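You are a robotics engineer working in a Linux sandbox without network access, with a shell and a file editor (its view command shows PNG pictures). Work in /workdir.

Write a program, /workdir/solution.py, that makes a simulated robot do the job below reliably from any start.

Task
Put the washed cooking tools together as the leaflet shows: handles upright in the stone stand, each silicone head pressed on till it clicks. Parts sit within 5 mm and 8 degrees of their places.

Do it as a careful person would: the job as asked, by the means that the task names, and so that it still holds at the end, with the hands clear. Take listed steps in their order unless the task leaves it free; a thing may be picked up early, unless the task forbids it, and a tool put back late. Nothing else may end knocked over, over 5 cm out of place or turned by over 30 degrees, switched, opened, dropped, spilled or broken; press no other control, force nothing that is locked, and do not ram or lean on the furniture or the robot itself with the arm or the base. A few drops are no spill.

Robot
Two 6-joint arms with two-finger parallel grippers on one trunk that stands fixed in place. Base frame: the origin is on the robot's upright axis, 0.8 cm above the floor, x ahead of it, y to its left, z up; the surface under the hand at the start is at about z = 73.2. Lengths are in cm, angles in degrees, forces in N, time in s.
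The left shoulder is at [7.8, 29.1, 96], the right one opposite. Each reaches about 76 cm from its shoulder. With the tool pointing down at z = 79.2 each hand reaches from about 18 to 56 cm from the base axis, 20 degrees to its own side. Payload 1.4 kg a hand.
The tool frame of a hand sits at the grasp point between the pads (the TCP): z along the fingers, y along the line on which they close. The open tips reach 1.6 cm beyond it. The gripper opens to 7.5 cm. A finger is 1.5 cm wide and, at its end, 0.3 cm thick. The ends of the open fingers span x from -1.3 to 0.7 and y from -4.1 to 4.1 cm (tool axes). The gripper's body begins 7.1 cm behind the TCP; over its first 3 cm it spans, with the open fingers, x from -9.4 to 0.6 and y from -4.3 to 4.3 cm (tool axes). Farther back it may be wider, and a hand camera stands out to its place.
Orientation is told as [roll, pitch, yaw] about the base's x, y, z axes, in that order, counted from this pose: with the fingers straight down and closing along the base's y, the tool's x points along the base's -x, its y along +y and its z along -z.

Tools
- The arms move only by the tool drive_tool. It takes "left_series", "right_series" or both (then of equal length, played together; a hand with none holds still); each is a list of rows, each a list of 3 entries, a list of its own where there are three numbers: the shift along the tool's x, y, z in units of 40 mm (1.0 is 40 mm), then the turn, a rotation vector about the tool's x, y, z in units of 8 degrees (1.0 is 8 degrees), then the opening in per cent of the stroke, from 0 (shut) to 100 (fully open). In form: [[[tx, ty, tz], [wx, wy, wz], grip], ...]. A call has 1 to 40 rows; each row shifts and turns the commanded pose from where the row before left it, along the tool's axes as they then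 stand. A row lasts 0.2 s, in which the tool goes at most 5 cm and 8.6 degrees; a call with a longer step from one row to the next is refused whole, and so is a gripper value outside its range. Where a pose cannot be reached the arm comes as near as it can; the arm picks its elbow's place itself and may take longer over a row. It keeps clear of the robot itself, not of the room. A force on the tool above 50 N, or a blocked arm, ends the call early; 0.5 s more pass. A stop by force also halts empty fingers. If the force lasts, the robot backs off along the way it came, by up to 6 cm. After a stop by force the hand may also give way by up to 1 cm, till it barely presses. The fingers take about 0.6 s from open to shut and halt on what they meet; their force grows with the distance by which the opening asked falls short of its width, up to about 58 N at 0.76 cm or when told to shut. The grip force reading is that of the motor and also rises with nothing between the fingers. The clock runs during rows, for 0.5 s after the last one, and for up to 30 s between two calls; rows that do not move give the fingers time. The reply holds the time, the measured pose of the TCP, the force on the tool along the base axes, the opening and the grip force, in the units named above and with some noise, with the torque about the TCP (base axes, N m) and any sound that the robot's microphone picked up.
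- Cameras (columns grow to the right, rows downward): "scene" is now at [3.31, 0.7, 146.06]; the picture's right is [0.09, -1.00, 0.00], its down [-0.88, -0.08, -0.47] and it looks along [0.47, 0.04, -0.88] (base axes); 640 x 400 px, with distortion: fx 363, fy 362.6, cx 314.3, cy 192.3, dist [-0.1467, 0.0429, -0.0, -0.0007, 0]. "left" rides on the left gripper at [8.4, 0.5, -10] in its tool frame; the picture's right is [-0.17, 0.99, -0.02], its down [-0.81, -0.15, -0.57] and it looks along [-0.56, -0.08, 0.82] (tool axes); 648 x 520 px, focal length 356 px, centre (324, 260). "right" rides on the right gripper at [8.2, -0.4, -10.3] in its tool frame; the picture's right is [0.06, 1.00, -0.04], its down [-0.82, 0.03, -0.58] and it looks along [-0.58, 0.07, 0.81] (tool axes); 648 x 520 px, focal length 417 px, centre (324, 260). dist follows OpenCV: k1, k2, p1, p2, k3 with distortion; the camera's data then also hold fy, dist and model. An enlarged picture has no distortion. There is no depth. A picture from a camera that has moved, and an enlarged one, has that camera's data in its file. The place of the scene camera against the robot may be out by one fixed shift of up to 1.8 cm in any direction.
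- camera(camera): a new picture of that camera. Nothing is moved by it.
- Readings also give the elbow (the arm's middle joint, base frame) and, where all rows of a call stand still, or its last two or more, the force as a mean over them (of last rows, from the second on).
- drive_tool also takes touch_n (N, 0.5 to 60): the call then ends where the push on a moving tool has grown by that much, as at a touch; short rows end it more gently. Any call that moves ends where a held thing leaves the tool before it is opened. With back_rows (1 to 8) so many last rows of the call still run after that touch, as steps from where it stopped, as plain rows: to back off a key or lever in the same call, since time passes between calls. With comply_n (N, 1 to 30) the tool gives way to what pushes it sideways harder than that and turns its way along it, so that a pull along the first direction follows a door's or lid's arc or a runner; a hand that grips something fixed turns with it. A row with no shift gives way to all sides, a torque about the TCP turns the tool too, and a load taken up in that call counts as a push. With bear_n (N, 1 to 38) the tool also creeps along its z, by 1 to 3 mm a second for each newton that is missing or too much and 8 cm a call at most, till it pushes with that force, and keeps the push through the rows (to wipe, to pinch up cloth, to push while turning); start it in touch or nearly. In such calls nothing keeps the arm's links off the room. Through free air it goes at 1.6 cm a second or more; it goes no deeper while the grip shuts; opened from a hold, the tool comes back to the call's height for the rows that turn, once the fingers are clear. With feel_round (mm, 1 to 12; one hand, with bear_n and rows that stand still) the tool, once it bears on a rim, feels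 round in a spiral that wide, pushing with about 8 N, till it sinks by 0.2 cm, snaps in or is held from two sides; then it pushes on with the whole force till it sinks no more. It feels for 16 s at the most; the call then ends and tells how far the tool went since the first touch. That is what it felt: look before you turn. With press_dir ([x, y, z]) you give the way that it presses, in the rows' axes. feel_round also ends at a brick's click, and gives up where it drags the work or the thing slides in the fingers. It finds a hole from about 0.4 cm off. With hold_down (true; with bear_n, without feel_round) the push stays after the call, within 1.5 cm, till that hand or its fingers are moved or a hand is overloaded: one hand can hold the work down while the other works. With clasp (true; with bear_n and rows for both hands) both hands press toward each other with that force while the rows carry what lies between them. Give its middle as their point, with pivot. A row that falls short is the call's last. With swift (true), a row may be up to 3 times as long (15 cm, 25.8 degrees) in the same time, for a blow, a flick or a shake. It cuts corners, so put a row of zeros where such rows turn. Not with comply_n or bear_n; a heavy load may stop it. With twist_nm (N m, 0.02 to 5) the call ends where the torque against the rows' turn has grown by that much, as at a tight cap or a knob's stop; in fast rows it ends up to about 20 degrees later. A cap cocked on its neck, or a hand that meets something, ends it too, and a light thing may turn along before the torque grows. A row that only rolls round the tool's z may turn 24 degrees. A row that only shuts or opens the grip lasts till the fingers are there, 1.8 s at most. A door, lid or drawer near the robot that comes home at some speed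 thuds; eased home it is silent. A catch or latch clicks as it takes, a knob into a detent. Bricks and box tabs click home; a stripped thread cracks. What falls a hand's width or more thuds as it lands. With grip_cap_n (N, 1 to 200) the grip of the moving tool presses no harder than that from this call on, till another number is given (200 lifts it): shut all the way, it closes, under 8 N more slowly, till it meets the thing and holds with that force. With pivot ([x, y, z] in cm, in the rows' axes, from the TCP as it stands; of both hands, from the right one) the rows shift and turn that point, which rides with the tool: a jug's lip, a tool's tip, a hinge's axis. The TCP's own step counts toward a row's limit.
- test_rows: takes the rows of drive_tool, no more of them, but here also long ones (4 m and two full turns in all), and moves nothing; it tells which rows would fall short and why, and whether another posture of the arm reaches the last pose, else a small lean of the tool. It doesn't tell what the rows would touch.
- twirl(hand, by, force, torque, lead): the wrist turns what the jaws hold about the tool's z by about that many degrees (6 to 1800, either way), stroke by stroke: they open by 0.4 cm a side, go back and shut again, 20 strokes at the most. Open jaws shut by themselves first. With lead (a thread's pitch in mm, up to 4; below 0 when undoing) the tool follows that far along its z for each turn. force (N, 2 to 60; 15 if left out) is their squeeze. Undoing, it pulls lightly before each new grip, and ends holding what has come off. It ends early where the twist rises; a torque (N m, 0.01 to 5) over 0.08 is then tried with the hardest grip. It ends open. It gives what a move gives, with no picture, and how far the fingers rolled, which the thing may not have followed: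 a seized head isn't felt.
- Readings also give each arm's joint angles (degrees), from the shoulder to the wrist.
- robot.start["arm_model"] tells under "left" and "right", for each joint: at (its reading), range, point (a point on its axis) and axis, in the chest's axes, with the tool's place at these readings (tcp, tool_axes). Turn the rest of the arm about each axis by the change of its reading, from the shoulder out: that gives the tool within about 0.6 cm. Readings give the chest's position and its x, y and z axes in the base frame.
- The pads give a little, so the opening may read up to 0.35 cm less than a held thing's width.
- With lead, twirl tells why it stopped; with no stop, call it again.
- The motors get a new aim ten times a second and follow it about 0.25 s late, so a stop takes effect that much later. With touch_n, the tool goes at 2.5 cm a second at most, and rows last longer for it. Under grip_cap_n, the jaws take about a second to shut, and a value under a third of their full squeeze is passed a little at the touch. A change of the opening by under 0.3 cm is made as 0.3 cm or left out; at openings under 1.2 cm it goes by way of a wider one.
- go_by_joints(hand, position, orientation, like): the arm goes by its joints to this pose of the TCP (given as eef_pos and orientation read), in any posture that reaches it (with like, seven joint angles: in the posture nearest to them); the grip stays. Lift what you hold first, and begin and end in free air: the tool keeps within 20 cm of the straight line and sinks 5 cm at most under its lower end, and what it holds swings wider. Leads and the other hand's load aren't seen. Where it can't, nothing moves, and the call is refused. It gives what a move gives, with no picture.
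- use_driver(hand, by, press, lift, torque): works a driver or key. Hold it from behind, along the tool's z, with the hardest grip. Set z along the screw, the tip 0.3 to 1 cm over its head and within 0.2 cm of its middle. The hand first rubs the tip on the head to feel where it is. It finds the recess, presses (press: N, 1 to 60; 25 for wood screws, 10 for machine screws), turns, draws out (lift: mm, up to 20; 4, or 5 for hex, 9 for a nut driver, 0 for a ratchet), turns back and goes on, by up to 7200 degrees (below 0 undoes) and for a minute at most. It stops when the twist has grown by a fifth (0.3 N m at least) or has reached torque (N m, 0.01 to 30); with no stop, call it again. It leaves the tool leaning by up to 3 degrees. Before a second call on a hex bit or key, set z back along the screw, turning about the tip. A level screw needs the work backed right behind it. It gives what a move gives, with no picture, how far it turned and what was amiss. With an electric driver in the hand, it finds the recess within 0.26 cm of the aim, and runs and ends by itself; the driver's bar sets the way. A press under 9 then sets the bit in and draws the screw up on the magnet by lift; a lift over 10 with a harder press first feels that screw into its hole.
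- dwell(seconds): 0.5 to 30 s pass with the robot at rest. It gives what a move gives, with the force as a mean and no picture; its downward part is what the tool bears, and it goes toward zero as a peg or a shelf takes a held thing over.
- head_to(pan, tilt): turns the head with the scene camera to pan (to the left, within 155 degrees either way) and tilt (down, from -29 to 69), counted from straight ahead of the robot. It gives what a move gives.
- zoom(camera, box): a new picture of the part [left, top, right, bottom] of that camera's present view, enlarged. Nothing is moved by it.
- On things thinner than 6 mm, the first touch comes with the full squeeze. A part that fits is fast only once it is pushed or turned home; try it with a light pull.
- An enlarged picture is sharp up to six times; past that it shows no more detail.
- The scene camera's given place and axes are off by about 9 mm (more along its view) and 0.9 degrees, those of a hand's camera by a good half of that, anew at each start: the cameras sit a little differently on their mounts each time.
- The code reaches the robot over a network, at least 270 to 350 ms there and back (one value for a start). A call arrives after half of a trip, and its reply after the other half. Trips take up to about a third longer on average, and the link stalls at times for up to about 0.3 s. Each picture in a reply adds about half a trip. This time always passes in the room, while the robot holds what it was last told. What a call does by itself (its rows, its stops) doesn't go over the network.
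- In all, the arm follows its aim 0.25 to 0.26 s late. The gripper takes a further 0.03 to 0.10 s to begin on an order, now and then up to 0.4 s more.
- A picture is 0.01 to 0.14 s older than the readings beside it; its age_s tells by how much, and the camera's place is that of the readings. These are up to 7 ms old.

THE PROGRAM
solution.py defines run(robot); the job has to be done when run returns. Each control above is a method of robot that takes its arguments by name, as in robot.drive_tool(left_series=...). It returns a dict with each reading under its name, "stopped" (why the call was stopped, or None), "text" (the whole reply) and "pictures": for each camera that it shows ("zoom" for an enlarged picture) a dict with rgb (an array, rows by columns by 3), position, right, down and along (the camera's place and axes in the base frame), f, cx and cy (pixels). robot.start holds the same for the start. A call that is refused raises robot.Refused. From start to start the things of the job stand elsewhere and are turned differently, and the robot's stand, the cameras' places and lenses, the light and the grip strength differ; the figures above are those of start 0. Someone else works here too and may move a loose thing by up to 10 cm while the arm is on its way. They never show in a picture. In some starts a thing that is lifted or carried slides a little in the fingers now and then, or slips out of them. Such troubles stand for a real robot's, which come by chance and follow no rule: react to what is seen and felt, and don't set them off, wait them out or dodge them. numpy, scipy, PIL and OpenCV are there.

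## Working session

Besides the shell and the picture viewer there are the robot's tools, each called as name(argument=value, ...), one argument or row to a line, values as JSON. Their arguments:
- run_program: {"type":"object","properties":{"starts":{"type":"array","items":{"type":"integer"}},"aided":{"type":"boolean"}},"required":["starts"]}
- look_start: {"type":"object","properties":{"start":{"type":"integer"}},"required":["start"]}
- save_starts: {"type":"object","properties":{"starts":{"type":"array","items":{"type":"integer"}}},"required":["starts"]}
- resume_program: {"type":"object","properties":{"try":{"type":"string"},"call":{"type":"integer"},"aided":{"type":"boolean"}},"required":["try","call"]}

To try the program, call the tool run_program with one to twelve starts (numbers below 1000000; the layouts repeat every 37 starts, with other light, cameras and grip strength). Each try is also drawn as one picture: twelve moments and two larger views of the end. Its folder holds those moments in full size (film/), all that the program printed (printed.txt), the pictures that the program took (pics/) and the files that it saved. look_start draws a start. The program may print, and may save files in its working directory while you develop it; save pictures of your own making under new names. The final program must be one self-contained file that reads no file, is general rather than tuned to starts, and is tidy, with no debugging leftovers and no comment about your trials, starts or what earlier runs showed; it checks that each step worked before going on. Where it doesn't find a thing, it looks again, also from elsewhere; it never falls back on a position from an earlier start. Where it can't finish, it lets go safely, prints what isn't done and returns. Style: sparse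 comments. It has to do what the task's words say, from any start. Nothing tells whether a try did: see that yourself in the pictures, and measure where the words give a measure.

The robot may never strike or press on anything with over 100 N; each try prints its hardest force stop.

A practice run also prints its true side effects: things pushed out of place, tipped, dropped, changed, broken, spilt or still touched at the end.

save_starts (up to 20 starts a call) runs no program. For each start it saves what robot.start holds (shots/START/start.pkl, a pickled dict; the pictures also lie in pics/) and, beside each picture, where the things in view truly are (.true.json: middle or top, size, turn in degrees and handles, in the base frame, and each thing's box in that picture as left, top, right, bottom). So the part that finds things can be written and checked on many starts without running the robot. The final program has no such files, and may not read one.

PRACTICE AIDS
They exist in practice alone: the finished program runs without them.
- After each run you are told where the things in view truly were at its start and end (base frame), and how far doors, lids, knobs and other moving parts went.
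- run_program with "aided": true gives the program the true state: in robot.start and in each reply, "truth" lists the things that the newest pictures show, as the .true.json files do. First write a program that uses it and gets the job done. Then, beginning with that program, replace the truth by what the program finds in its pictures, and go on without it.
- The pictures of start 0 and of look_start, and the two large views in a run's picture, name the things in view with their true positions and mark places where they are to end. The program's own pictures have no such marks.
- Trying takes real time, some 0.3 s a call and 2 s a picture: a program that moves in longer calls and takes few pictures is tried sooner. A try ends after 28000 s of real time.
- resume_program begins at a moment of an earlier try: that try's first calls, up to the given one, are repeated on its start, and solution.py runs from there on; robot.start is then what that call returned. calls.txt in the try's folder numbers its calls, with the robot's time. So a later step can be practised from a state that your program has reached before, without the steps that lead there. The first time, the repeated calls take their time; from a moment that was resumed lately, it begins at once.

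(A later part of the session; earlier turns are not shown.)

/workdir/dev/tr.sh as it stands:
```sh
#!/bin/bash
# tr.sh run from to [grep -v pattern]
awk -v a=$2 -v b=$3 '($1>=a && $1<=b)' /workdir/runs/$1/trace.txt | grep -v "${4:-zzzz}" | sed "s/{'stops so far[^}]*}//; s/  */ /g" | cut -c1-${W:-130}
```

run_program(
  starts=[4,8,9,10,11,12,13,14],
)

```text
start 4: the program ran to its end; ended at 1123 s after 757 calls; force stops 0; side effects: none; picture: runs/018_start4/film.png
truly, at the start (base frame, cm): stone utensil stand middle [48.3, 9.3, 76.5], turned -35.0 degrees; beech handle middle [51.5, 52.4, 77.1], turned -103.0 degrees; beech handle middle [49.7, 47.5, 77.1], turned -111.0 degrees; beech handle middle [48.4, 41.8, 77.1], turned -112.0 degrees; beech handle middle [44.3, 37.5, 77.1], turned -108.0 degrees; pink spatula head middle [46.6, -28.1, 80.7], turned 55.0 degrees; green turner head middle [44.8, -15.0, 80.7], turned -127.0 degrees; yellow scraper head middle [44.1, -24.8, 76.2], turned -43.0 degrees; blue brush head middle [39.3, -16.8, 76.2], turned -127.0 degrees; pegged drying board middle [45.7, -21.5, 75.8], turned -127.0 degrees; ribbed drying board middle [48.1, 45.8, 75.4], turned -110.0 degrees
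truly, at the end (base frame, cm): stone utensil stand middle [48.3, 9.3, 76.5], turned -35.0 degrees; beech handle middle [45.2, 11.4, 84.9], turned 146.0 degrees; beech handle middle [51.4, 7.1, 84.9], turned 145.0 degrees; beech handle middle [57.5, 2.9, 84.9], turned 146.0 degrees; beech handle middle [39.1, 15.7, 84.9], turned 143.0 degrees; pink spatula head middle [57.5, 2.9, 96.9], turned 146.0 degrees; green turner head middle [51.3, 7.2, 97.0], turned -35.0 degrees; yellow scraper head middle [45.2, 11.4, 96.9], turned 147.0 degrees; blue brush head middle [39.0, 15.7, 96.3], turned 141.0 degrees; ribbed drying board middle [48.1, 45.8, 75.4], turned -110.0 degrees; pegged drying board middle [46.0, -21.7, 75.8], turned -128.0 degrees
Setback: handle 2 did not go in
All four tools are put together.
calls 757 pics 293 robot 1120.8 real 1674 cpu 67

start 8: the program ran to its end; ended at 1050 s after 647 calls; force stops 0; side effects: none; picture: runs/018_start8/film.png
truly, at the start (base frame, cm): stone utensil stand middle [50.2, -0.3, 75.8], turned 161.0 degrees; beech handle middle [46.2, 46.4, 76.7], turned -80.0 degrees; beech handle middle [47.6, 41.0, 76.7], turned -80.0 degrees; beech handle middle [47.0, 37.0, 76.7], turned -74.0 degrees; beech handle middle [49.5, 29.5, 76.7], turned -91.0 degrees; pink spatula head middle [55.7, -33.0, 79.6], turned 116.0 degrees; green turner head middle [45.6, -24.2, 79.6], turned -76.0 degrees; yellow scraper head middle [48.8, -20.7, 75.4], turned -87.0 degrees; blue brush head middle [42.8, -34.0, 75.2], turned 29.0 degrees; pegged drying board middle [50.7, -27.4, 75.1], turned -76.0 degrees; ribbed drying board middle [47.4, 38.2, 74.9], turned -75.0 degrees
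truly, at the end (base frame, cm): stone utensil stand middle [50.2, -0.3, 75.8], turned 161.0 degrees; beech handle middle [53.4, -1.4, 83.4], turned 160.0 degrees; beech handle middle [59.9, -3.6, 83.4], turned 162.0 degrees; beech handle middle [47.0, 0.8, 83.4], turned -17.0 degrees; beech handle middle [40.5, 2.9, 83.4], turned -19.0 degrees; pink spatula head middle [59.9, -3.6, 94.4], turned 162.0 degrees; green turner head middle [53.4, -1.4, 94.4], turned -20.0 degrees; yellow scraper head middle [47.0, 0.8, 94.3], turned -17.0 degrees; blue brush head middle [40.5, 2.8, 93.9], turned 162.0 degrees; ribbed drying board middle [47.4, 38.2, 74.9], turned -75.0 degrees; pegged drying board middle [50.7, -27.4, 75.1], turned -76.0 degrees
All four tools are put together.
calls 647 pics 245 robot 1047.1 real 1440 cpu 79

start 9: the program ran to its end; ended at 1119 s after 704 calls; force stops 0; side effects: none; picture: runs/018_start9/film.png
truly, at the start (base frame, cm): stone utensil stand middle [59.3, -2.5, 76.7], turned 72.0 degrees; beech handle middle [47.7, 35.2, 77.3], turned -55.0 degrees; beech handle middle [51.8, 32.4, 77.3], turned -62.0 degrees; beech handle middle [53.5, 29.2, 77.3], turned -57.0 degrees; beech handle middle [55.7, 26.1, 77.3], turned -61.0 degrees; pink spatula head middle [58.4, -34.7, 80.5], turned 78.0 degrees; green turner head middle [50.2, -25.8, 80.5], turned -100.0 degrees; yellow scraper head middle [44.7, -22.6, 75.9], turned -30.0 degrees; blue brush head middle [52.8, -31.7, 76.5], turned 7.0 degrees; ribbed drying board middle [53.4, 30.9, 75.7], turned -56.0 degrees; pegged drying board middle [53.7, -30.7, 76.0], turned -100.0 degrees
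truly, at the end (base frame, cm): stone utensil stand middle [59.3, -2.5, 76.7], turned 72.0 degrees; beech handle middle [62.5, 7.3, 84.3], turned -108.0 degrees; beech handle middle [60.4, 0.8, 84.3], turned -109.0 degrees; beech handle middle [58.2, -5.7, 84.3], turned 73.0 degrees; beech handle middle [56.0, -12.2, 84.3], turned -110.0 degrees; pink spatula head middle [62.5, 7.3, 95.2], turned -108.0 degrees; green turner head middle [60.4, 0.8, 95.3], turned -109.0 degrees; yellow scraper head middle [58.2, -5.7, 95.2], turned -107.0 degrees; blue brush head middle [56.1, -12.2, 94.7], turned 72.0 degrees; ribbed drying board middle [53.4, 30.9, 75.7], turned -56.0 degrees; pegged drying board middle [53.7, -30.7, 76.0], turned -100.0 degrees
Setback: stopped in row 2 (left hand): the arm was blocked
All four tools are put together.
calls 704 pics 270 robot 1117.2 real 1736 cpu 108

start 10: the program ran to its end; ended at 1352 s after 917 calls; force stops 1, the hardest at 65 N; side effects: none; picture: runs/018_start10/film.png
truly, at the start (base frame, cm): stone utensil stand middle [36.8, -12.4, 76.5], turned -78.0 degrees; beech handle middle [45.8, 32.5, 77.2], turned -115.0 degrees; beech handle middle [44.7, 26.6, 77.2], turned -118.0 degrees; beech handle middle [42.4, 20.5, 77.2], turned -96.0 degrees; beech handle middle [41.6, 16.6, 77.2], turned -93.0 degrees; pink spatula head middle [40.9, -44.0, 80.5], turned 90.0 degrees; green turner head middle [34.3, -35.3, 80.6], turned -92.0 degrees; yellow scraper head middle [48.9, -41.9, 75.9], turned 86.0 degrees; blue brush head middle [28.5, -31.5, 75.7], turned 4.0 degrees; pegged drying board middle [38.7, -40.0, 75.8], turned -92.0 degrees; ribbed drying board middle [43.5, 24.0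, 75.5], turned -107.0 degrees
truly, at the end (base frame, cm): stone utensil stand middle [36.8, -12.4, 76.5], turned -78.0 degrees; beech handle middle [39.1, -23.0, 84.6], turned -76.0 degrees; beech handle middle [37.5, -15.9, 84.6], turned -78.0 degrees; beech handle middle [34.4, -1.9, 84.6], turned -78.0 degrees; beech handle middle [36.0, -8.8, 84.6], turned -78.0 degrees; pink spatula head middle [39.1, -23.0, 96.1], turned 104.0 degrees; green turner head middle [37.5, -16.0, 96.2], turned 103.0 degrees; yellow scraper head middle [36.0, -8.8, 96.2], turned 100.0 degrees; blue brush head middle [34.5, -1.9, 95.6], turned -76.0 degrees; pegged drying board middle [38.7, -40.0, 75.8], turned -92.0 degrees; ribbed drying board middle [45.0, 22.5, 75.5], turned -108.0 degrees
Setback: green could not be brought to its seat as it was held
Setback: the grip on green did not take
Setback: the grip on green did not take
Setback: the grip on green did not take
Setback: green could not be brought to its seat as it was held
Setback: stopped in row 1 (right hand): the force on the tool passed its limit at 65 N (the readings are from after the stop)
Setback: stopped in row 21 (right hand): the held thing left the tool
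All four tools are put together.
calls 917 pics 370 robot 1350.0 real 1887 cpu 111

start 11: the program ran to its end; ended at 1064 s after 678 calls; force stops 0; side effects: none; picture: runs/018_start11/film.png
truly, at the start (base frame, cm): stone utensil stand middle [52.0, -14.2, 75.2], turned 15.0 degrees; beech handle middle [58.8, 33.7, 75.7], turned 111.0 degrees; beech handle middle [58.5, 27.6, 75.8], turned -91.0 degrees; beech handle middle [58.6, 23.0, 75.8], turned 92.0 degrees; beech handle middle [60.3, 16.7, 75.7], turned 85.0 degrees; pink spatula head middle [56.0, -41.7, 79.1], turned 101.0 degrees; green turner head middle [47.4, -31.4, 79.2], turned -86.0 degrees; yellow scraper head middle [51.8, -41.4, 74.8], turned 17.0 degrees; blue brush head middle [45.6, -44.4, 75.0], turned 1.0 degrees; ribbed drying board middle [59.0, 25.2, 74.2], turned -88.0 degrees; pegged drying board middle [52.1, -35.5, 74.5], turned -86.0 degrees
truly, at the end (base frame, cm): stone utensil stand middle [52.0, -14.2, 75.2], turned 15.0 degrees; beech handle middle [55.4, -13.4, 83.1], turned -165.0 degrees; beech handle middle [62.1, -11.6, 83.1], turned -166.0 degrees; beech handle middle [41.8, -16.9, 83.1], turned -165.0 degrees; beech handle middle [48.5, -15.1, 83.1], turned 13.0 degrees; pink spatula head middle [62.1, -11.6, 94.3], turned -166.0 degrees; green turner head middle [55.4, -13.4, 94.4], turned -166.0 degrees; yellow scraper head middle [48.5, -15.1, 94.3], turned -167.0 degrees; blue brush head middle [41.8, -16.9, 93.8], turned -166.0 degrees; pegged drying board middle [52.1, -35.5, 74.5], turned -86.0 degrees; ribbed drying board middle [59.0, 25.3, 74.2], turned -88.0 degrees
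All four tools are put together.
calls 678 pics 267 robot 1061.5 real 1530 cpu 105

start 12: the program ran to its end; ended at 1266 s after 821 calls; force stops 0; side effects: none; picture: runs/018_start12/film.png
truly, at the start (base frame, cm): stone utensil stand middle [54.2, 11.7, 75.9], turned -55.0 degrees; beech handle middle [49.6, 52.0, 76.4], turned -89.0 degrees; beech handle middle [48.4, 48.2, 76.4], turned -91.0 degrees; beech handle middle [46.5, 43.1, 76.4], turned -81.0 degrees; beech handle middle [50.8, 37.2, 76.4], turned -88.0 degrees; pink spatula head middle [56.8, -21.3, 80.2], turned 108.0 degrees; green turner head middle [47.3, -14.6, 80.3], turned -84.0 degrees; yellow scraper head middle [50.9, -13.3, 75.6], turned -13.0 degrees; blue brush head middle [45.4, -9.1, 75.4], turned -16.0 degrees; ribbed drying board middle [49.1, 45.8, 74.8], turned -83.0 degrees; pegged drying board middle [52.5, -18.9, 75.2], turned -84.0 degrees
truly, at the end (base frame, cm): stone utensil stand middle [54.2, 11.7, 75.9], turned -55.0 degrees; beech handle middle [56.4, 8.5, 84.5], turned 122.0 degrees; beech handle middle [60.8, 2.4, 84.5], turned 123.0 degrees; beech handle middle [52.0, 14.7, 84.5], turned -55.0 degrees; beech handle middle [47.6, 21.1, 84.5], turned 128.0 degrees; pink spatula head middle [47.6, 21.1, 96.8], turned -53.0 degrees; green turner head middle [52.0, 14.8, 96.8], turned -55.0 degrees; yellow scraper head middle [56.4, 8.5, 96.7], turned -58.0 degrees; blue brush head middle [60.8, 2.3, 96.2], turned 122.0 degrees; ribbed drying board middle [49.1, 45.8, 74.8], turned -83.0 degrees; pegged drying board middle [52.5, -18.9, 75.2], turned -84.0 degrees
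Setback: the left arm does not reach
Setback: stopped in row 2 (right hand): the arm was blocked
Setback: the grip on yellow did not take
Setback: the left arm does not reach
All four tools are put together.
calls 821 pics 300 robot 1263.7 real 1965 cpu 77

start 13: the program ran to its end; ended at 1057 s after 712 calls; force stops 0; side effects: none; picture: runs/018_start13/film.png
truly, at the start (base frame, cm): stone utensil stand middle [47.7, -7.6, 76.4], turned -34.0 degrees; beech handle middle [46.5, 34.1, 77.2], turned -87.0 degrees; beech handle middle [47.6, 30.7, 77.2], turned -87.0 degrees; beech handle middle [48.8, 25.3, 77.2], turned -81.0 degrees; beech handle middle [47.5, 20.3, 77.2], turned -86.0 degrees; pink spatula head middle [54.4, -41.2, 80.4], turned 101.0 degrees; green turner head middle [44.7, -32.3, 80.5], turned -78.0 degrees; yellow scraper head middle [59.4, -37.6, 76.1], turned 49.0 degrees; blue brush head middle [42.3, -44.0, 76.2], turned -31.0 degrees; ribbed drying board middle [48.1, 28.3, 75.5], turned -87.0 degrees; pegged drying board middle [50.0, -35.7, 75.7], turned -78.0 degrees
truly, at the end (base frame, cm): stone utensil stand middle [47.7, -7.6, 76.4], turned -34.0 degrees; beech handle middle [50.6, -9.6, 84.5], turned 147.0 degrees; beech handle middle [44.7, -5.7, 84.5], turned -34.0 degrees; beech handle middle [38.8, -1.8, 84.5], turned -34.0 degrees; beech handle middle [56.5, -13.5, 84.5], turned -33.0 degrees; pink spatula head middle [56.5, -13.5, 95.8], turned 149.0 degrees; green turner head middle [50.6, -9.6, 95.9], turned -34.0 degrees; yellow scraper head middle [44.7, -5.7, 95.8], turned 146.0 degrees; blue brush head middle [38.9, -1.9, 95.3], turned 148.0 degrees; pegged drying board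 middle [50.1, -35.6, 75.7], turned -78.0 degrees; ribbed drying board middle [48.1, 28.3, 75.5], turned -87.0 degrees
All four tools are put together.
calls 712 pics 266 robot 1054.9 real 1485 cpu 80

start 14: the program ran to its end; ended at 1047 s after 695 calls; force stops 0; side effects: none; picture: runs/018_start14/film.png
truly, at the start (base frame, cm): stone utensil stand middle [50.8, 7.2, 76.7], turned 146.0 degrees; beech handle middle [39.4, 52.1, 77.3], turned -42.0 degrees; beech handle middle [42.6, 47.5, 77.3], turned -51.0 degrees; beech handle middle [44.8, 44.4, 77.3], turned -46.0 degrees; beech handle middle [47.7, 39.4, 77.3], turned -48.0 degrees; pink spatula head middle [53.9, -21.0, 80.9], turned 98.0 degrees; green turner head middle [44.6, -13.0, 81.0], turned -80.0 degrees; yellow scraper head middle [41.6, -22.1, 76.3], turned -38.0 degrees; blue brush head middle [49.2, -11.7, 76.5], turned -169.0 degrees; ribbed drying board middle [44.3, 46.0, 75.6], turned -51.0 degrees; pegged drying board middle [50.1, -16.9, 76.0], turned -80.0 degrees
truly, at the end (base frame, cm): stone utensil stand middle [50.8, 7.2, 76.7], turned 146.0 degrees; beech handle middle [60.2, 0.9, 85.3], turned 146.0 degrees; beech handle middle [47.6, 9.3, 85.3], turned 146.0 degrees; beech handle middle [53.9, 5.1, 85.3], turned -35.0 degrees; beech handle middle [41.3, 13.6, 85.3], turned 146.0 degrees; pink spatula head middle [60.2, 0.9, 97.4], turned 148.0 degrees; green turner head middle [53.9, 5.2, 97.5], turned -36.0 degrees; yellow scraper head middle [47.6, 9.3, 97.4], turned -34.0 degrees; blue brush head middle [41.3, 13.6, 96.8], turned 145.0 degrees; ribbed drying board middle [44.3, 46.0, 75.6], turned -51.0 degrees; pegged drying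 board middle [51.4, -17.4, 76.0], turned -79.0 degrees
Setback: the left arm does not reach
All four tools are put together.
calls 695 pics 251 robot 1044.5 real 1594 cpu 63
```

```bash
cd /workdir && grep "TAKE\|GRIP\|TROUBLE\|PRESS\|PUT_DOWN\|heard\|leant" runs/018_start10/trace.txt | awk '$1>330' | sed 's/  */ /g; s/lag \[[^]]*\]//' | cut -c1-120
```

```text
 336 511 TAKE right pink w6.0/30d
 347 524 GRIP width 5.86 read 3.70 force 53
 371 553 PRESS pink
 397 581 . r 1 [ 37.8 -23.5 96.2]  F [1.8, -0.2, 16.6] g 5.69 {'heard': 'snap'} 
 408 599 TAKE right green to8.1/30u
 418 613 GRIP width 0.40 read 0.39 force 55
 421 615 PUT_DOWN green
 430 637 TROUBLE green could not be brought to its seat as it was held
 450 675 TAKE left green to8.3/105d
 463 696 TROUBLE the grip on green did not take
 471 710 TAKE left green to8.2/105d
 489 736 TROUBLE the grip on green did not take
 497 754 TAKE left green w0.7/135d
 510 773 GRIP width 2.68 read 2.33 force 55
 515 782 TAKE right green t5.7/90d
 528 799 GRIP width 0.74 read 0.58 force 54
 536 814 TAKE left green to8.1/45d
 551 839 TROUBLE the grip on green did not take
 557 842 PUT_DOWN green
 564 862 TROUBLE green could not be brought to its seat as it was held
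 583 896 TAKE right green w0.8/120d
 594 912 GRIP width 2.67 read 2.59 force 55
 599 920 TAKE left green t6.7/45d
 612 935 GRIP width 0.64 read 0.60 force 55
 647 976 PRESS green
 656 987 . l 1 [ 36.6 -16.8 99.6]  F [1.7, -2.1, 9.6] g 0.58 {'heard': 'snap'} 
 666 1006 TAKE right yellow w0.8/120d
 677 1020 GRIP width 2.69 read 2.50 force 55
 682 1029 TAKE left yellow t5.7/30d
 697 1047 GRIP width 1.01 read 0.94 force 55
 735 1095 PRESS yellow
 749 1111 . l 1 [35.2 -9.7 98.2]  F [0.5, -1.1, 7.9] g 0.93 {'heard': 'snap'} 
 759 1128 TAKE right blue w4.2/90d
 768 1141 TROUBLE stopped in row 1 (right hand): the force on the tool passed its limit at 65 N (the readings are from a
 776 1152 TAKE right blue w1.3/90d
 786 1166 GRIP width 2.69 read 2.50 force 55
 790 1175 TROUBLE stopped in row 21 (right hand): the held thing left the tool
 790 1175 . r 26 [ 43.6 -16. 103.8]  F [-1.0, -0.3, 0.1] g 0.0 GAP 5.6 3.3@22 3.7 {'heard': 'thud', 'stops so far': '1, 
 810 1210 TAKE left blue w0.8/120d
 825 1229 GRIP width 2.68 read 2.52 force 55
 830 1238 TAKE right blue w3.9/30d
 841 1252 GRIP width 4.20 read 3.69 force 54
 882 1308 PRESS blue
 904 1332 . r 1 [32.7 -4.6 94.1]  F [-0.4, -0.4, 16.7] g 3.67 {'heard': 'snap', 'stops so far': '1, the hardest at 65 N'
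```

```bash
cd /workdir && for s in 9 12 14; do echo == $s; grep -B4 -A1 "TROUBLE" runs/018_start$s/trace.txt | sed 's/  */ /g' | cut -c1-130; done
```

```text
== 9
 391 648 . l 2 [61.8 7.6 92.2] lag [-0.02 1.22 0.9 16.79 0.37 0.02] F [-1.0, 1.4, 17.4] g 2.37 
 392 649 . l 2 [61.9 7.5 92.1] lag [ 0. 1.24 1.27 18.01 0.41 0.08] F [0.5, -0.4, 17.2] g 2.37 
 393 650 . l 2 [61.8 7.6 92. ] lag [ 0.04 1.34 1.24 19.68 0.45 0.04] F [2.1, -1.0, 18.8] g 2.37 
 394 652 . l 2 [61.7 7.4 91.8] lag [-0.1 1.55 1.25 20.89 0.31 0.03] F [1.1, 0.0, 19.7] g 2.37 
 395 653 TROUBLE stopped in row 2 (left hand): the arm was blocked
 395 653 . l 2 [61.8 7.5 93.2] lag [0. 0. 0. 0. 0. 0.] F [-1.3, 2.0, 4.5] g 2.37 {'stops so far': 1, 'stopped in row 2 (left hand)
== 12
 227 392 STAND_UP handle 2
 228 394 . l 6 [49.8 13.7 87.7] lag [ 0.06 -0.11 -0.13 0.43 0.52 0.6 ] F [-2.6, 0.7, 2.2] g 1.9 
 228 394 LET_GO handle 2
 229 396 . l 2 [49.8 13.7 87.7] lag [ 0.05 0.27 -0.13 -1.1 0.28 -0.65] F [1.1, -1.6, -2.5] g 3.5 
 229 396 TROUBLE the left arm does not reach
 229 396 WITHDRAW
--
 520 828 . r 2 [51.4 14.9 92.7] lag [-0.14 2.97 2.6 38.69 0.02 -0.31] F [0.2, -0.9, 16.1] g 2.72 
 521 829 . r 2 [51.4 14.8 92.6] lag [-0.09 2.85 2.79 40.51 0.05 -0.23] F [-0.5, -1.1, 18.1] g 2.72 
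 522 830 . r 2 [51.3 14.9 92.4] lag [-0.21 2.86 3.02 41.89 -0.09 -0.07] F [1.7, 1.3, 19.6] g 2.72 
 523 831 . r 2 [51.3 14.8 92.4] lag [-0.26 3.03 3.17 43.15 -0.05 -0.09] F [1.2, 0.7, 19.6] g 2.72 
 524 833 TROUBLE stopped in row 2 (right hand): the arm was blocked
 524 833 . r 2 [51.6 15. 93.8] lag [0. 0. 0. 0. 0. 0.] F [-1.3, -0.4, 2.8] g 2.72 {'stops so far': 1, 'stopped in row 2 (right han
--
 614 974 . l 2 [ 40.3 -13.9 94.2] lag [ 0.44 -0.28 -0.41 0.82 -0.3 1.78] F [0.4, -0.3, 1.0] g 3.91 {'stops so far': 1} 
 615 976 . l 2 [ 40.4 -13.9 94.2] lag [ 0.54 -0.27 -0.09 0.09 -0.23 2.13] F [0.8, -0.9, 1.9] g 0.0 {'stops so far': 1} 
 616 978 . l 2 [ 40.1 -13.8 93.8] lag [ 0.37 -0.26 -0.5 -0.15 -0.13 1.83] F [0.3, -0.2, 1.7] g 5.03 {'stops so far': 1} 
 617 980 . l 7 [39.5 -8.4 94.6] lag [ 0.53 -0.74 -0.41 0.52 -0.11 1.34] F [2.5, -3.5, -2.0] g 5.03 {'stops so far': 1} 
 617 980 TROUBLE the grip on yellow did not take
 617 980 WITHDRAW
--
 735 1142 . l 2 [45.6 -9.6 76.8] lag [-0.08 0.17 -0.13 0.05 -0.19 0.08] F [-3.6, 4.1, -0.2] g 5.98 {'stops so far': 1} 
 736 1143 . l 2 [45.6 -9.5 76.8] lag [-0.08 0.54 -0.9 0.49 -0.28 0.3 ] F [-1.3, 0.6, -1.1] g 4.9 {'stops so far': 1} 
 737 1145 . l 2 [45.7 -9.6 77. ] lag [-0.02 1.1 -1.64 1.19 -0.33 0.29] F [5.5, -5.4, 1.8] g 4.32 {'stops so far': 1} 
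 737 1145 GRIP width 4.43 read 4.32 force 55
 737 1145 TROUBLE the left arm does not reach
 737 1145 WITHDRAW
== 14
 361 587 . l 1 [ 53.2 -19.2 83. ] lag [ 0.28 -0.45 1.28 -0.46 0.3 0.15] F [2.3, -0.3, 0.2] g 2.57 
 362 589 . l 2 [ 53.2 -19.2 83.1] lag [ 0.28 -0.7 2.18 -1.35 0.26 0.13] F [-6.7, 5.7, 0.9] g 1.29 
 363 590 . l 2 [ 53.2 -19.3 83.1] lag [ 0.32 -0.21 0.85 0.02 0.5 0.15] F [6.7, -4.9, 2.3] g 0.49 
 363 590 GRIP width 0.85 read 0.49 force 56
 363 590 TROUBLE the left arm does not reach
 363 590 WITHDRAW
```

```bash
cd /workdir && W=125 dev/tr.sh 018_start12 484 524 " fit " | awk 'NR%3==1' ; W=125 dev/tr.sh 018_start12 524 575 " fit \| \. . [0-9]* .* g [0-9.]* *$\|HOLD\|GAP"; grep "TAKE" runs/018_start12/trace.txt | tail -9; echo;  grep "^ 395" runs/018_start9/trace.txt | cut -c1-400
```

```text
 484 784 . r 1 [51.6 15. 96.1] lag [ 0.03 0.34 -0.25 -0.48 -0.06 0.17] F [0.1, 0.4, 0.0] g 2.72 
 487 787 . r 1 [51.4 15.1 95.7] lag [-0.04 0.65 -0.47 -0.71 -0.15 -0.05] F [0.9, 1.0, 1.1] g 2.72 
 490 790 . r 1 [51.6 15. 95. ] lag [ 0.07 0.69 -0.51 -0.9 -0.04 -0.06] F [-0.8, -0.9, 0.9] g 2.72 
 493 790 LEAN handle 2 [-0. 1.1] z -0.20
 494 794 . r 2 [51.6 15.1 94.8] lag [ 0.01 0.53 -0.34 1.01 0.01 0.07] F [-2.0, -4.3, 2.8] g 2.72 
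 497 797 . r 2 [51.6 15.1 94.5] lag [-0.12 0.63 0.22 5.36 -0.05 0.1 ] F [1.0, 2.1, 6.1] g 2.72 
 500 801 . r 2 [51.5 15. 93.6] lag [-0.04 1.06 0.18 8.34 0.05 0.05] F [-2.2, -2.5, 9.3] g 2.72 
 503 805 . r 2 [51.4 15. 93.2] lag [-0.09 1.28 0.39 12.92 -0.17 -0.01] F [1.2, 0.9, 11.4] g 2.72 
 506 809 . r 2 [51.4 15. 92.7] lag [-0.06 1.51 0.77 16.7 -0.06 -0.03] F [-0.4, -1.2, 15.8] g 2.72 
 509 813 . r 2 [51.5 15. 92.4] lag [-0.03 1.82 1.15 20.76 -0.05 -0.04] F [1.1, 0.4, 20.1] g 2.72 
 512 817 . r 3 [51.2 14.8 93.8] lag [-0.31 2.6 0.29 29.68 -0.24 -0.3 ] F [3.0, 2.6, 4.5] g 2.72 
 515 821 . r 2 [51.4 14.8 93.4] lag [-0.21 3.51 0.29 32.72 -0.13 -0.65] F [0.4, 0.8, 7.0] g 2.72 
 518 825 . r 2 [51.5 14.9 93.1] lag [-0.17 3.37 1.71 36.2 0.02 -0.34] F [-0.6, -0.6, 14.5] g 2.72 
 521 829 . r 2 [51.4 14.8 92.6] lag [-0.09 2.85 2.79 40.51 0.05 -0.23] F [-0.5, -1.1, 18.1] g 2.72 
 524 833 TROUBLE stopped in row 2 (right hand): the arm was blocked
 524 833 LET_GO green
 524 833 TROUBLE stopped in row 2 (right hand): the arm was blocked
 524 833 . r 2 [51.6 15. 93.8] lag [0. 0. 0. 0. 0. 0.] F [-1.3, -0.4, 2.8] g 2.72 stopped in row 2 (right hand): the arm was 
 524 833 STAND_UP green
 524 833 LET_GO green
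 525 834 . r 2 [51.4 14.8 92.4] lag [ 0.09 0.13 -0.02 -3.92 0.39 -0.07] F [0.7, 1.5, 0.8] g 4.42 
 526 837 . r 7 [48. 12.3 90.8] lag [ 0.04 -0. 0.6 -5.92 0.35 -0.08] F [2.6, 3.1, -2.8] g 4.42 
 529 837 AT stand [54.38 11.54 78.62] -54.8
 529 837 LEAN handle 2 [0.2 0.6] z -0.18
 529 837 LEAN handle 2 [0.3 0.6] z -0.17
 529 837 MISS green [0. 0. 1.16] [ 0.1 -0.7 0.2] doubt 0.036
 529 837 WITHDRAW
 529 837 CATCH_UP
 533 837 AT stand [54.38 11.52 78.62] -54.7
 533 837 LEAN handle 3 [0.3 0.3] z 0.09
 533 837 LEAN handle 4 [0. 0.] z -0.12
 533 837 LEAN handle 4 [-0. 0.2] z -0.12
 533 837 LEAN handle 2 [0.2 0.6] z -0.17
 533 837 GRIP_AGAIN green
 536 852 . r 2 [ 31.6 -41.9 102.6] lag [ 0.19 0.14 -0.1 -0.04 0.13 0.08] F [2.7, -0.5, 0.5] g 5.1 
 536 852 TAKE right green w0.8/75d
 538 857 LEAN handle 2 [0.3 0.5] z -0.17
 539 859 . r 3 [46.2 11.3 95.4] lag [-0.2 -0.05 -0.41 -0.06 -0.41 -0.06] F [1.0, 0.7, -2.2] g 5.1 
 540 861 . r 7 [49.4 13.5 95.1] lag [-0.14 0.52 -0.45 0.44 -0.64 -0.35] F [-4.5, -4.0, 1.1] g 5.1 
 541 861 LEAN handle 2 [0.6 0.4] z -0.17
 542 864 . r 5 [51.6 14.9 94.6] lag [-0.23 0.24 -0.16 0.52 -0.77 -0.45] F [-4.3, -4.0, 0.4] g 5.1 
 543 865 . r 1 [51.5 14.8 94.4] lag [-0.13 0.46 -0.23 0.3 -0.26 -0.66] F [1.0, 2.5, 0.5] g 5.1 
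 544 866 . r 1 [51.6 14.8 94.2] lag [-0.19 0.34 -0.23 0.36 -0.44 -0.33] F [-1.6, -1.4, 2.0] g 5.1 
 545 867 . r 2 [51.5 14.8 94.1] lag [-0.28 0.29 -0.18 0.25 -0.54 -0.19] F [-1.3, -2.1, 1.9] g 3.3 
 546 869 . r 2 [51.5 14.8 94.1] lag [-0.21 0.31 -0.44 0.6 -0.47 -0.2 ] F [-2.5, -2.3, 1.2] g 2.72 
 546 869 GRIP width 2.94 read 2.72 force 56
 546 869 WATCH left
 550 873 AT stand [54.31 11.52 78.62] -55.1
 550 873 LEAN handle 2 [0.6 0.8] z -0.13
 550 873 MISS green [ 0.02 -0.05 1.1 ] [-0.1 -1.5 0.1] doubt 0.049
 550 873 PRESS green
 551 876 . r 2 [51.6 14.8 94. ] lag [-0.19 0.36 -0.16 1.78 -0.51 -0.21] F [0.3, 0.9, 4.7] g 2.72 
 552 878 . r 2 [51.6 14.8 93.9] lag [-0.06 0.4 0.14 2.96 -0.32 -0.27] F [0.8, 1.7, 4.2] g 2.72 
 553 879 . r 2 [51.5 14.8 93.9] lag [-0.12 0.44 0.49 4.09 -0.35 -0.21] F [-3.5, -5.1, 4.2] g 2.72 
 554 880 . r 2 [51.4 14.7 93.9] lag [-0.22 0.73 0.1 6.09 -0.6 -0.3 ] F [3.1, 3.5, 4.5] g 2.72 
 555 881 . r 2 [51.3 14.8 93.8] lag [-0.33 0.9 0.13 7.39 -0.65 -0.3 ] F [1.2, 0.9, 6.7] g 2.72 
 556 883 . r 2 [51.4 14.8 93.6] lag [-0.37 0.95 0.69 7.83 -0.69 -0.45] F [-2.8, -2.6, 9.1] g 2.72 
 557 884 . r 2 [51.5 14.5 93.5] lag [-0.17 1.17 0.34 9.58 -0.46 -0.4 ] F [-1.0, 0.4, 9.5] g 2.72 
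 558 885 . r 2 [51.5 14.6 93.4] lag [-0.08 1.12 0.95 10.34 -0.42 -0.36] F [-2.1, -2.1, 11.2] g 2.72 
 559 886 . r 2 [51.4 14.6 93.3] lag [-0.11 1.4 0.51 12.42 -0.43 -0.28] F [1.4, 1.0, 12.2] g 2.72 
 560 888 . r 2 [51.3 14.6 93.2] lag [-0.13 1.58 0.24 14.17 -0.44 -0.28] F [1.7, 0.9, 14.2] g 2.72 
 561 889 . r 2 [51.2 14.5 93. ] lag [-0.19 1.89 0.05 15.4 -0.63 -0.3 ] F [0.3, 0.5, 16.1] g 2.72 
 562 890 . r 2 [51.3 14.6 92.8] lag [-0.13 1.92 0.54 15.87 -0.51 -0.32] F [0.0, -1.6, 16.3] g 2.72 
 563 892 . r 2 [51.2 14.6 92.7] lag [-0.2 2.1 0.5 17.11 -0.53 -0.22] F [0.6, -0.2, 18.5] g 2.72 
 564 893 . r 2 [51.4 14.7 92.6] lag [-0.2 1.91 1.3 17.88 -0.57 -0.36] F [-0.2, -0.8, 19.3] g 2.72 
 565 894 . r 2 [51.4 14.6 92.5] lag [-0.21 1.92 1.45 19.32 -0.7 -0.32] F [0.4, 1.2, 20.3] g 2.72 
 566 895 . r 2 [51.2 14.4 92.1] lag [-0.22 2.1 0.97 20.7 -0.75 -0.41] F [2.5, 1.1, 20.2] g 2.72 
 567 897 . r 2 [51. 14.3 91.6] lag [-0.16 2.45 0.7 21.06 -0.34 -0.62] F [0.9, 0.2, 18.8] g 2.72 {'heard': 'snap', 'stops so f
 568 900 STAND_UP green
 568 900 LET_GO green
 569 902 . r 2 [51.3 14.6 92.9] lag [-0.03 0.44 -0.06 0.25 -0.34 -0.21] F [-3.2, -2.5, 0.5] g 4.79 
 570 904 . r 7 [47.8 12.1 94. ] lag [-0.02 0.19 0.12 -0.92 0.16 0.28] F [3.9, 3.8, -0.9] g 4.79 
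 573 904 AT stand [54.38 11.52 78.62] -54.7
 573 904 LEAN handle 2 [0.2 0.7] z -0.13
 573 904 LEAN handle 2 [0.2 0.5] z -0.11
 573 904 MISS green [ 0. -0.01 0.13] [-1. -0.5 -0.1] doubt 0.036
 573 904 PICK yellow
 310   531 TAKE right pink w6.0/30d
 326   556 TAKE left pink w0.9/90d
 417   683 TAKE left green t6.7/45d
 433   707 TAKE right green w0.9/90d
 536   852 TAKE right green w0.8/75d
 577   918 TAKE right yellow w0.7/75u
 594   946 TAKE left yellow w4.7/60d
 625   994 TAKE left yellow w4.7/60d
 723  1123 TAKE left blue w4.1/90d

 395   653 TROUBLE stopped in row 2 (left hand): the arm was blocked
 395   653       . l 2 [61.8  7.5 93.2] lag [0. 0. 0. 0. 0. 0.] F [-1.3, 2.0, 4.5] g 2.37  {'stops so far': 1, 'stopped in row 2 (left hand)': 'the arm was blocked; the commanded pose is now the measured one'} stopped in row 2 (left hand): the arm was blocked; the commanded pose is now the measured one
 395   653 STAND_UP pink
```

```bash
cd /workdir && W=125 dev/tr.sh 018_start10 416 430 " fit "; echo;  W=125 dev/tr.sh 018_start10 458 462 " fit "; echo; W=125 dev/tr.sh 018_start10 544 550 " fit "; echo; W=125 dev/tr.sh 018_start10 764 768 " fit "; ls runs/018_start10/fits | grep "green\|blue" | tr '\n' ' '
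```

```text
 416 610 . r 1 [ 35.4 -36.1 85.4] lag [ 0.21 0.52 -0.32 -0.21 -0.48 0.26] F [-1.5, 0.4, 1.0] g 1.91 
 417 612 . r 2 [ 35.4 -36. 85.4] lag [ 0.28 0.38 -0.41 -0.19 -0.22 0.29] F [0.1, 0.9, 2.1] g 0.81 
 418 613 . r 2 [ 35.5 -36. 85.4] lag [ 0.22 0.4 -0.39 -0.15 -0.26 0.03] F [-1.6, 0.6, -0.2] g 0.39 
 418 613 GRIP width 0.40 read 0.39 force 55
 419 615 . r 7 [ 35.3 -36.1 91.3] lag [ 0.26 0.25 -0.63 0.44 0.05 -0.14] F [-0.8, 1.4, -1.6] g 0.39 
 421 615 HOLD [-0.16 -0.01 0.04] [-1.4 0.6 -0.3]
 421 615 PASS_ON green
 421 615 PUT_DOWN green
 422 625 . r 32 [51.1 16.6 82.2] lag [ 0.06 0.47 -0.17 -0.14 0.34 -0.68] F [-4.7, -7.7, -0.2] g 0.32 GAP 4.8 3.1@21 5.1 
 423 627 . r 8 [51.4 16.8 77.1] lag [ 0.07 0.12 0.73 -0.84 -0.04 -0.47] F [-4.5, -8.1, 2.5] g 0.32 
 424 628 . r 1 [51.5 16.8 77. ] lag [ 0.14 0.22 0.61 -0.1 -0.11 -0.37] F [0.8, 0.4, 1.7] g 0.32 
 425 629 . r 1 [51.5 16.8 76.8] lag [ 0.2 0.27 0.11 1.13 -0.21 0.19] F [2.6, 3.4, 1.4] g 0.32 
 426 630 . r 1 [51.4 16.8 76.8] lag [ 0.15 0.33 -0.12 1.94 -0.29 0.41] F [2.6, 4.1, 1.0] g 0.32 
 427 631 . r 1 [51.4 16.7 76.8] lag [ 0.25 0.41 -0.31 2.44 -0.3 0.69] F [4.7, 6.5, -0.5] g 0.32 
 428 633 . r 3 [51.7 16.6 77. ] lag [ 0.16 -0.05 0.19 -0.03 -0.24 -0.01] F [-3.8, -4.6, 1.7] g 0.32 
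 429 634 . r 2 [51.7 16.7 77.1] lag [ 0.15 -0.2 0.94 -0.79 -0.26 -0.07] F [-3.6, -5.4, 2.3] g 1.92 
 430 637 . r 9 [47.6 15.1 79.2] lag [ 0.21 -0.37 0.4 -0.44 0.28 0.44] F [3.8, 4.3, -2.5] g 1.92 
 430 637 TROUBLE green could not be brought to its seat as it was held
 430 637 WITHDRAW

 458 688 . l 2 [50.3 16.8 79.8] lag [0.19 0.74 0.27 3.61 0.06 2.01] F [-5.2, 2.0, 9.0] g 1.99 
 459 690 . l 5 [50.5 16.8 80.1] lag [ 0.08 0.23 0.38 -0.61 0.09 0.1 ] F [0.7, -0.2, 0.0] g 2.06 
 460 691 . l 2 [50.5 16.8 80.1] lag [ 0.1 0.21 0.39 -0.6 0.11 0.11] F [-0.5, -0.5, -0.5] g 0.73 
 461 693 . l 2 [50.5 16.9 80.1] lag [ 0.12 0.21 0.39 -0.6 0.12 0.12] F [0.0, 0.1, -0.4] g 0.0 
 462 694 . l 2 [50.5 16.8 80.1] lag [-0.02 0.21 0.38 -0.58 0.09 0.1 ] F [-1.3, 0.8, 1.0] g 2.1 

 545 823 HOLD [ 0.58 0. -0.2 ] [ 0.1 0.4 -0.8]
 546 827 . l 5 [40.1 9.3 98.8] lag [ 0.03 -0.11 0.32 -0.9 0.42 0.52] F [-3.2, 1.4, 0.2] g 1.96 
 547 828 . l 1 [40.2 9.2 99. ] lag [-0.11 -0.14 0.1 -0.13 0.24 0.37] F [-0.3, 0.5, 3.0] g 1.96 
 548 829 . l 2 [40.2 9.2 99. ] lag [-0.13 -0.17 0.14 -0.18 0.11 0.3 ] F [-0.2, 1.9, 1.4] g 1.09 
 549 835 . l 2 [40.3 9.2 99.1] lag [-0.1 -0.26 0.37 -0.34 0.04 0.25] F [-3.2, 1.5, -1.1] g 1.06 
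 550 837 . l 2 [40.3 9.2 99.1] lag [-0.08 -0.25 0.36 -0.35 0.05 0.26] F [-0.1, 0.6, 0.7] g 2.06 

 764 1136 . r 9 [ 27.1 -30.4 78.7] lag [ 0.1 0.68 0.19 -0.98 0.11 0.04] F [-1.2, -1.2, 1.8] g 5.7 
 766 1136 AT board [ 40.56 -40. 74.29] -1.0
 767 1140 . r 7 [ 27.9 -30.3 76.3] lag [ 0.71 0.76 -0.09 -1.79 0.45 0.75] F [-15.1, -5.5, 28.3] g 5.69 
 768 1141 TROUBLE stopped in row 1 (right hand): the force on the tool passed its limit at 65 N (the readings are from after 
 768 1141 . r 1 [ 28. -30.3 76.4] lag [0. 0. 0. 0. 0. 0.] F [-9.4, -5.0, 25.8] g 5.67 stopped in row 1 (right hand): the forc
 768 1141 WITHDRAW
0048_blue.jpg 0048_green.jpg 0087_blue.jpg 0087_green.jpg 0153_blue.jpg 0153_green.jpg 0220_blue.jpg 0220_green.jpg 0335_blue.jpg 0335_green.jpg 0351_blue.jpg 0351_green.jpg 0407_blue.jpg 0407_green.jpg 0411_green.jpg 0414_green.jpg 0421_green.jpg 0435_blue.jpg 0447_green.jpg 0449_green.jpg 0453_green.jpg 0456_green.jpg 0468_blue.jpg 0468_green.jpg 0470_green.jpg 0474_green.jpg 0482_green.jpg 0494_blue.jpg 0494_green.jpg 0496_green.jpg 0500_green.jpg 0504_green.jpg 0513_green.jpg 0519_green.jpg 0524_green.jpg 0533_green.jpg 0540_green.jpg 0545_green.jpg 0557_blue.jpg 0568_blue.jpg 0580_green.jpg 0582_green.jpg 0586_green.jpg 0590_green.jpg 0597_green.jpg 0603_green.jpg 0608_green.jpg 0617_green.jpg 0619_blue.jpg 0624_green.jpg 0634_green.jpg 0647_green.jpg 0662_green.jpg 0758_blue.jpg 0762_blue.jpg 0766_blue.jpg 0773_blue.jpg 0773_green.jpg 0775_blue.jpg 0779_blue.jpg 0782_blue.jpg 0789_blue.jpg 0795_green.jpg 0807_blue.jpg 0809_blue.jpg 0813_blue.jpg 0817_blue.jpg 0828_blue.jpg 0834_blue.jpg 0838_blue.jpg 0846_blue.jpg 0853_blue.jpg 0860_blue.jpg 0865_blue.jpg 0870_blue.jpg 0882_blue.jpg 0911_blue.jpg 0917_blue.jpg 0917_green.jpg 
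```

```bash
cd /workdir && ls && wc -l src/*.py && ls dev old && ls -d */ | head -50
```

```text
dev
old
pics
runs
shots
solution.py
src
start0
view
  162 src/find.py
  351 src/job.py
  157 src/kin.py
  147 src/rig.py
  183 src/route.py
  207 src/scout.py
  162 src/shapes.py
  164 src/space.py
  118 src/view.py
  282 src/world.py
 1933 total
dev:
__pycache__
a1.py
a10.py
a11.py
a2.py
a3.py
a4.py
a5.py
a6.py
a7.py
a8.py
a9.py
build.py
cal0.py
cal1.py
cal2.py
col.py
dbg.py
e1.py
e2.py
e3.py
e4.py
e5.py
e6.py
ed.py
exp_base.py
fing.py
harness.py
kin0.py
lag.py
lag2.py
lag3.py
lowfits.py
mock0.py
mock1.py
mock2.py
mont.py
osc.py
reach.py
rp.py
shape.py
snap.sh
sol_dev.py
t1.py
t2.py
t3.py
t4.py
t5.py
t6.py
t7.py
t8.py
tab.py
tr.sh
w1.pkl
w3.pkl
w4.pkl
w7.pkl
w8.pkl
w9.pkl
wrap.py

old:
kin.py
src016
v017
v018
view.py
dev/
old/
pics/
runs/
shots/
src/
start0/
view/
```

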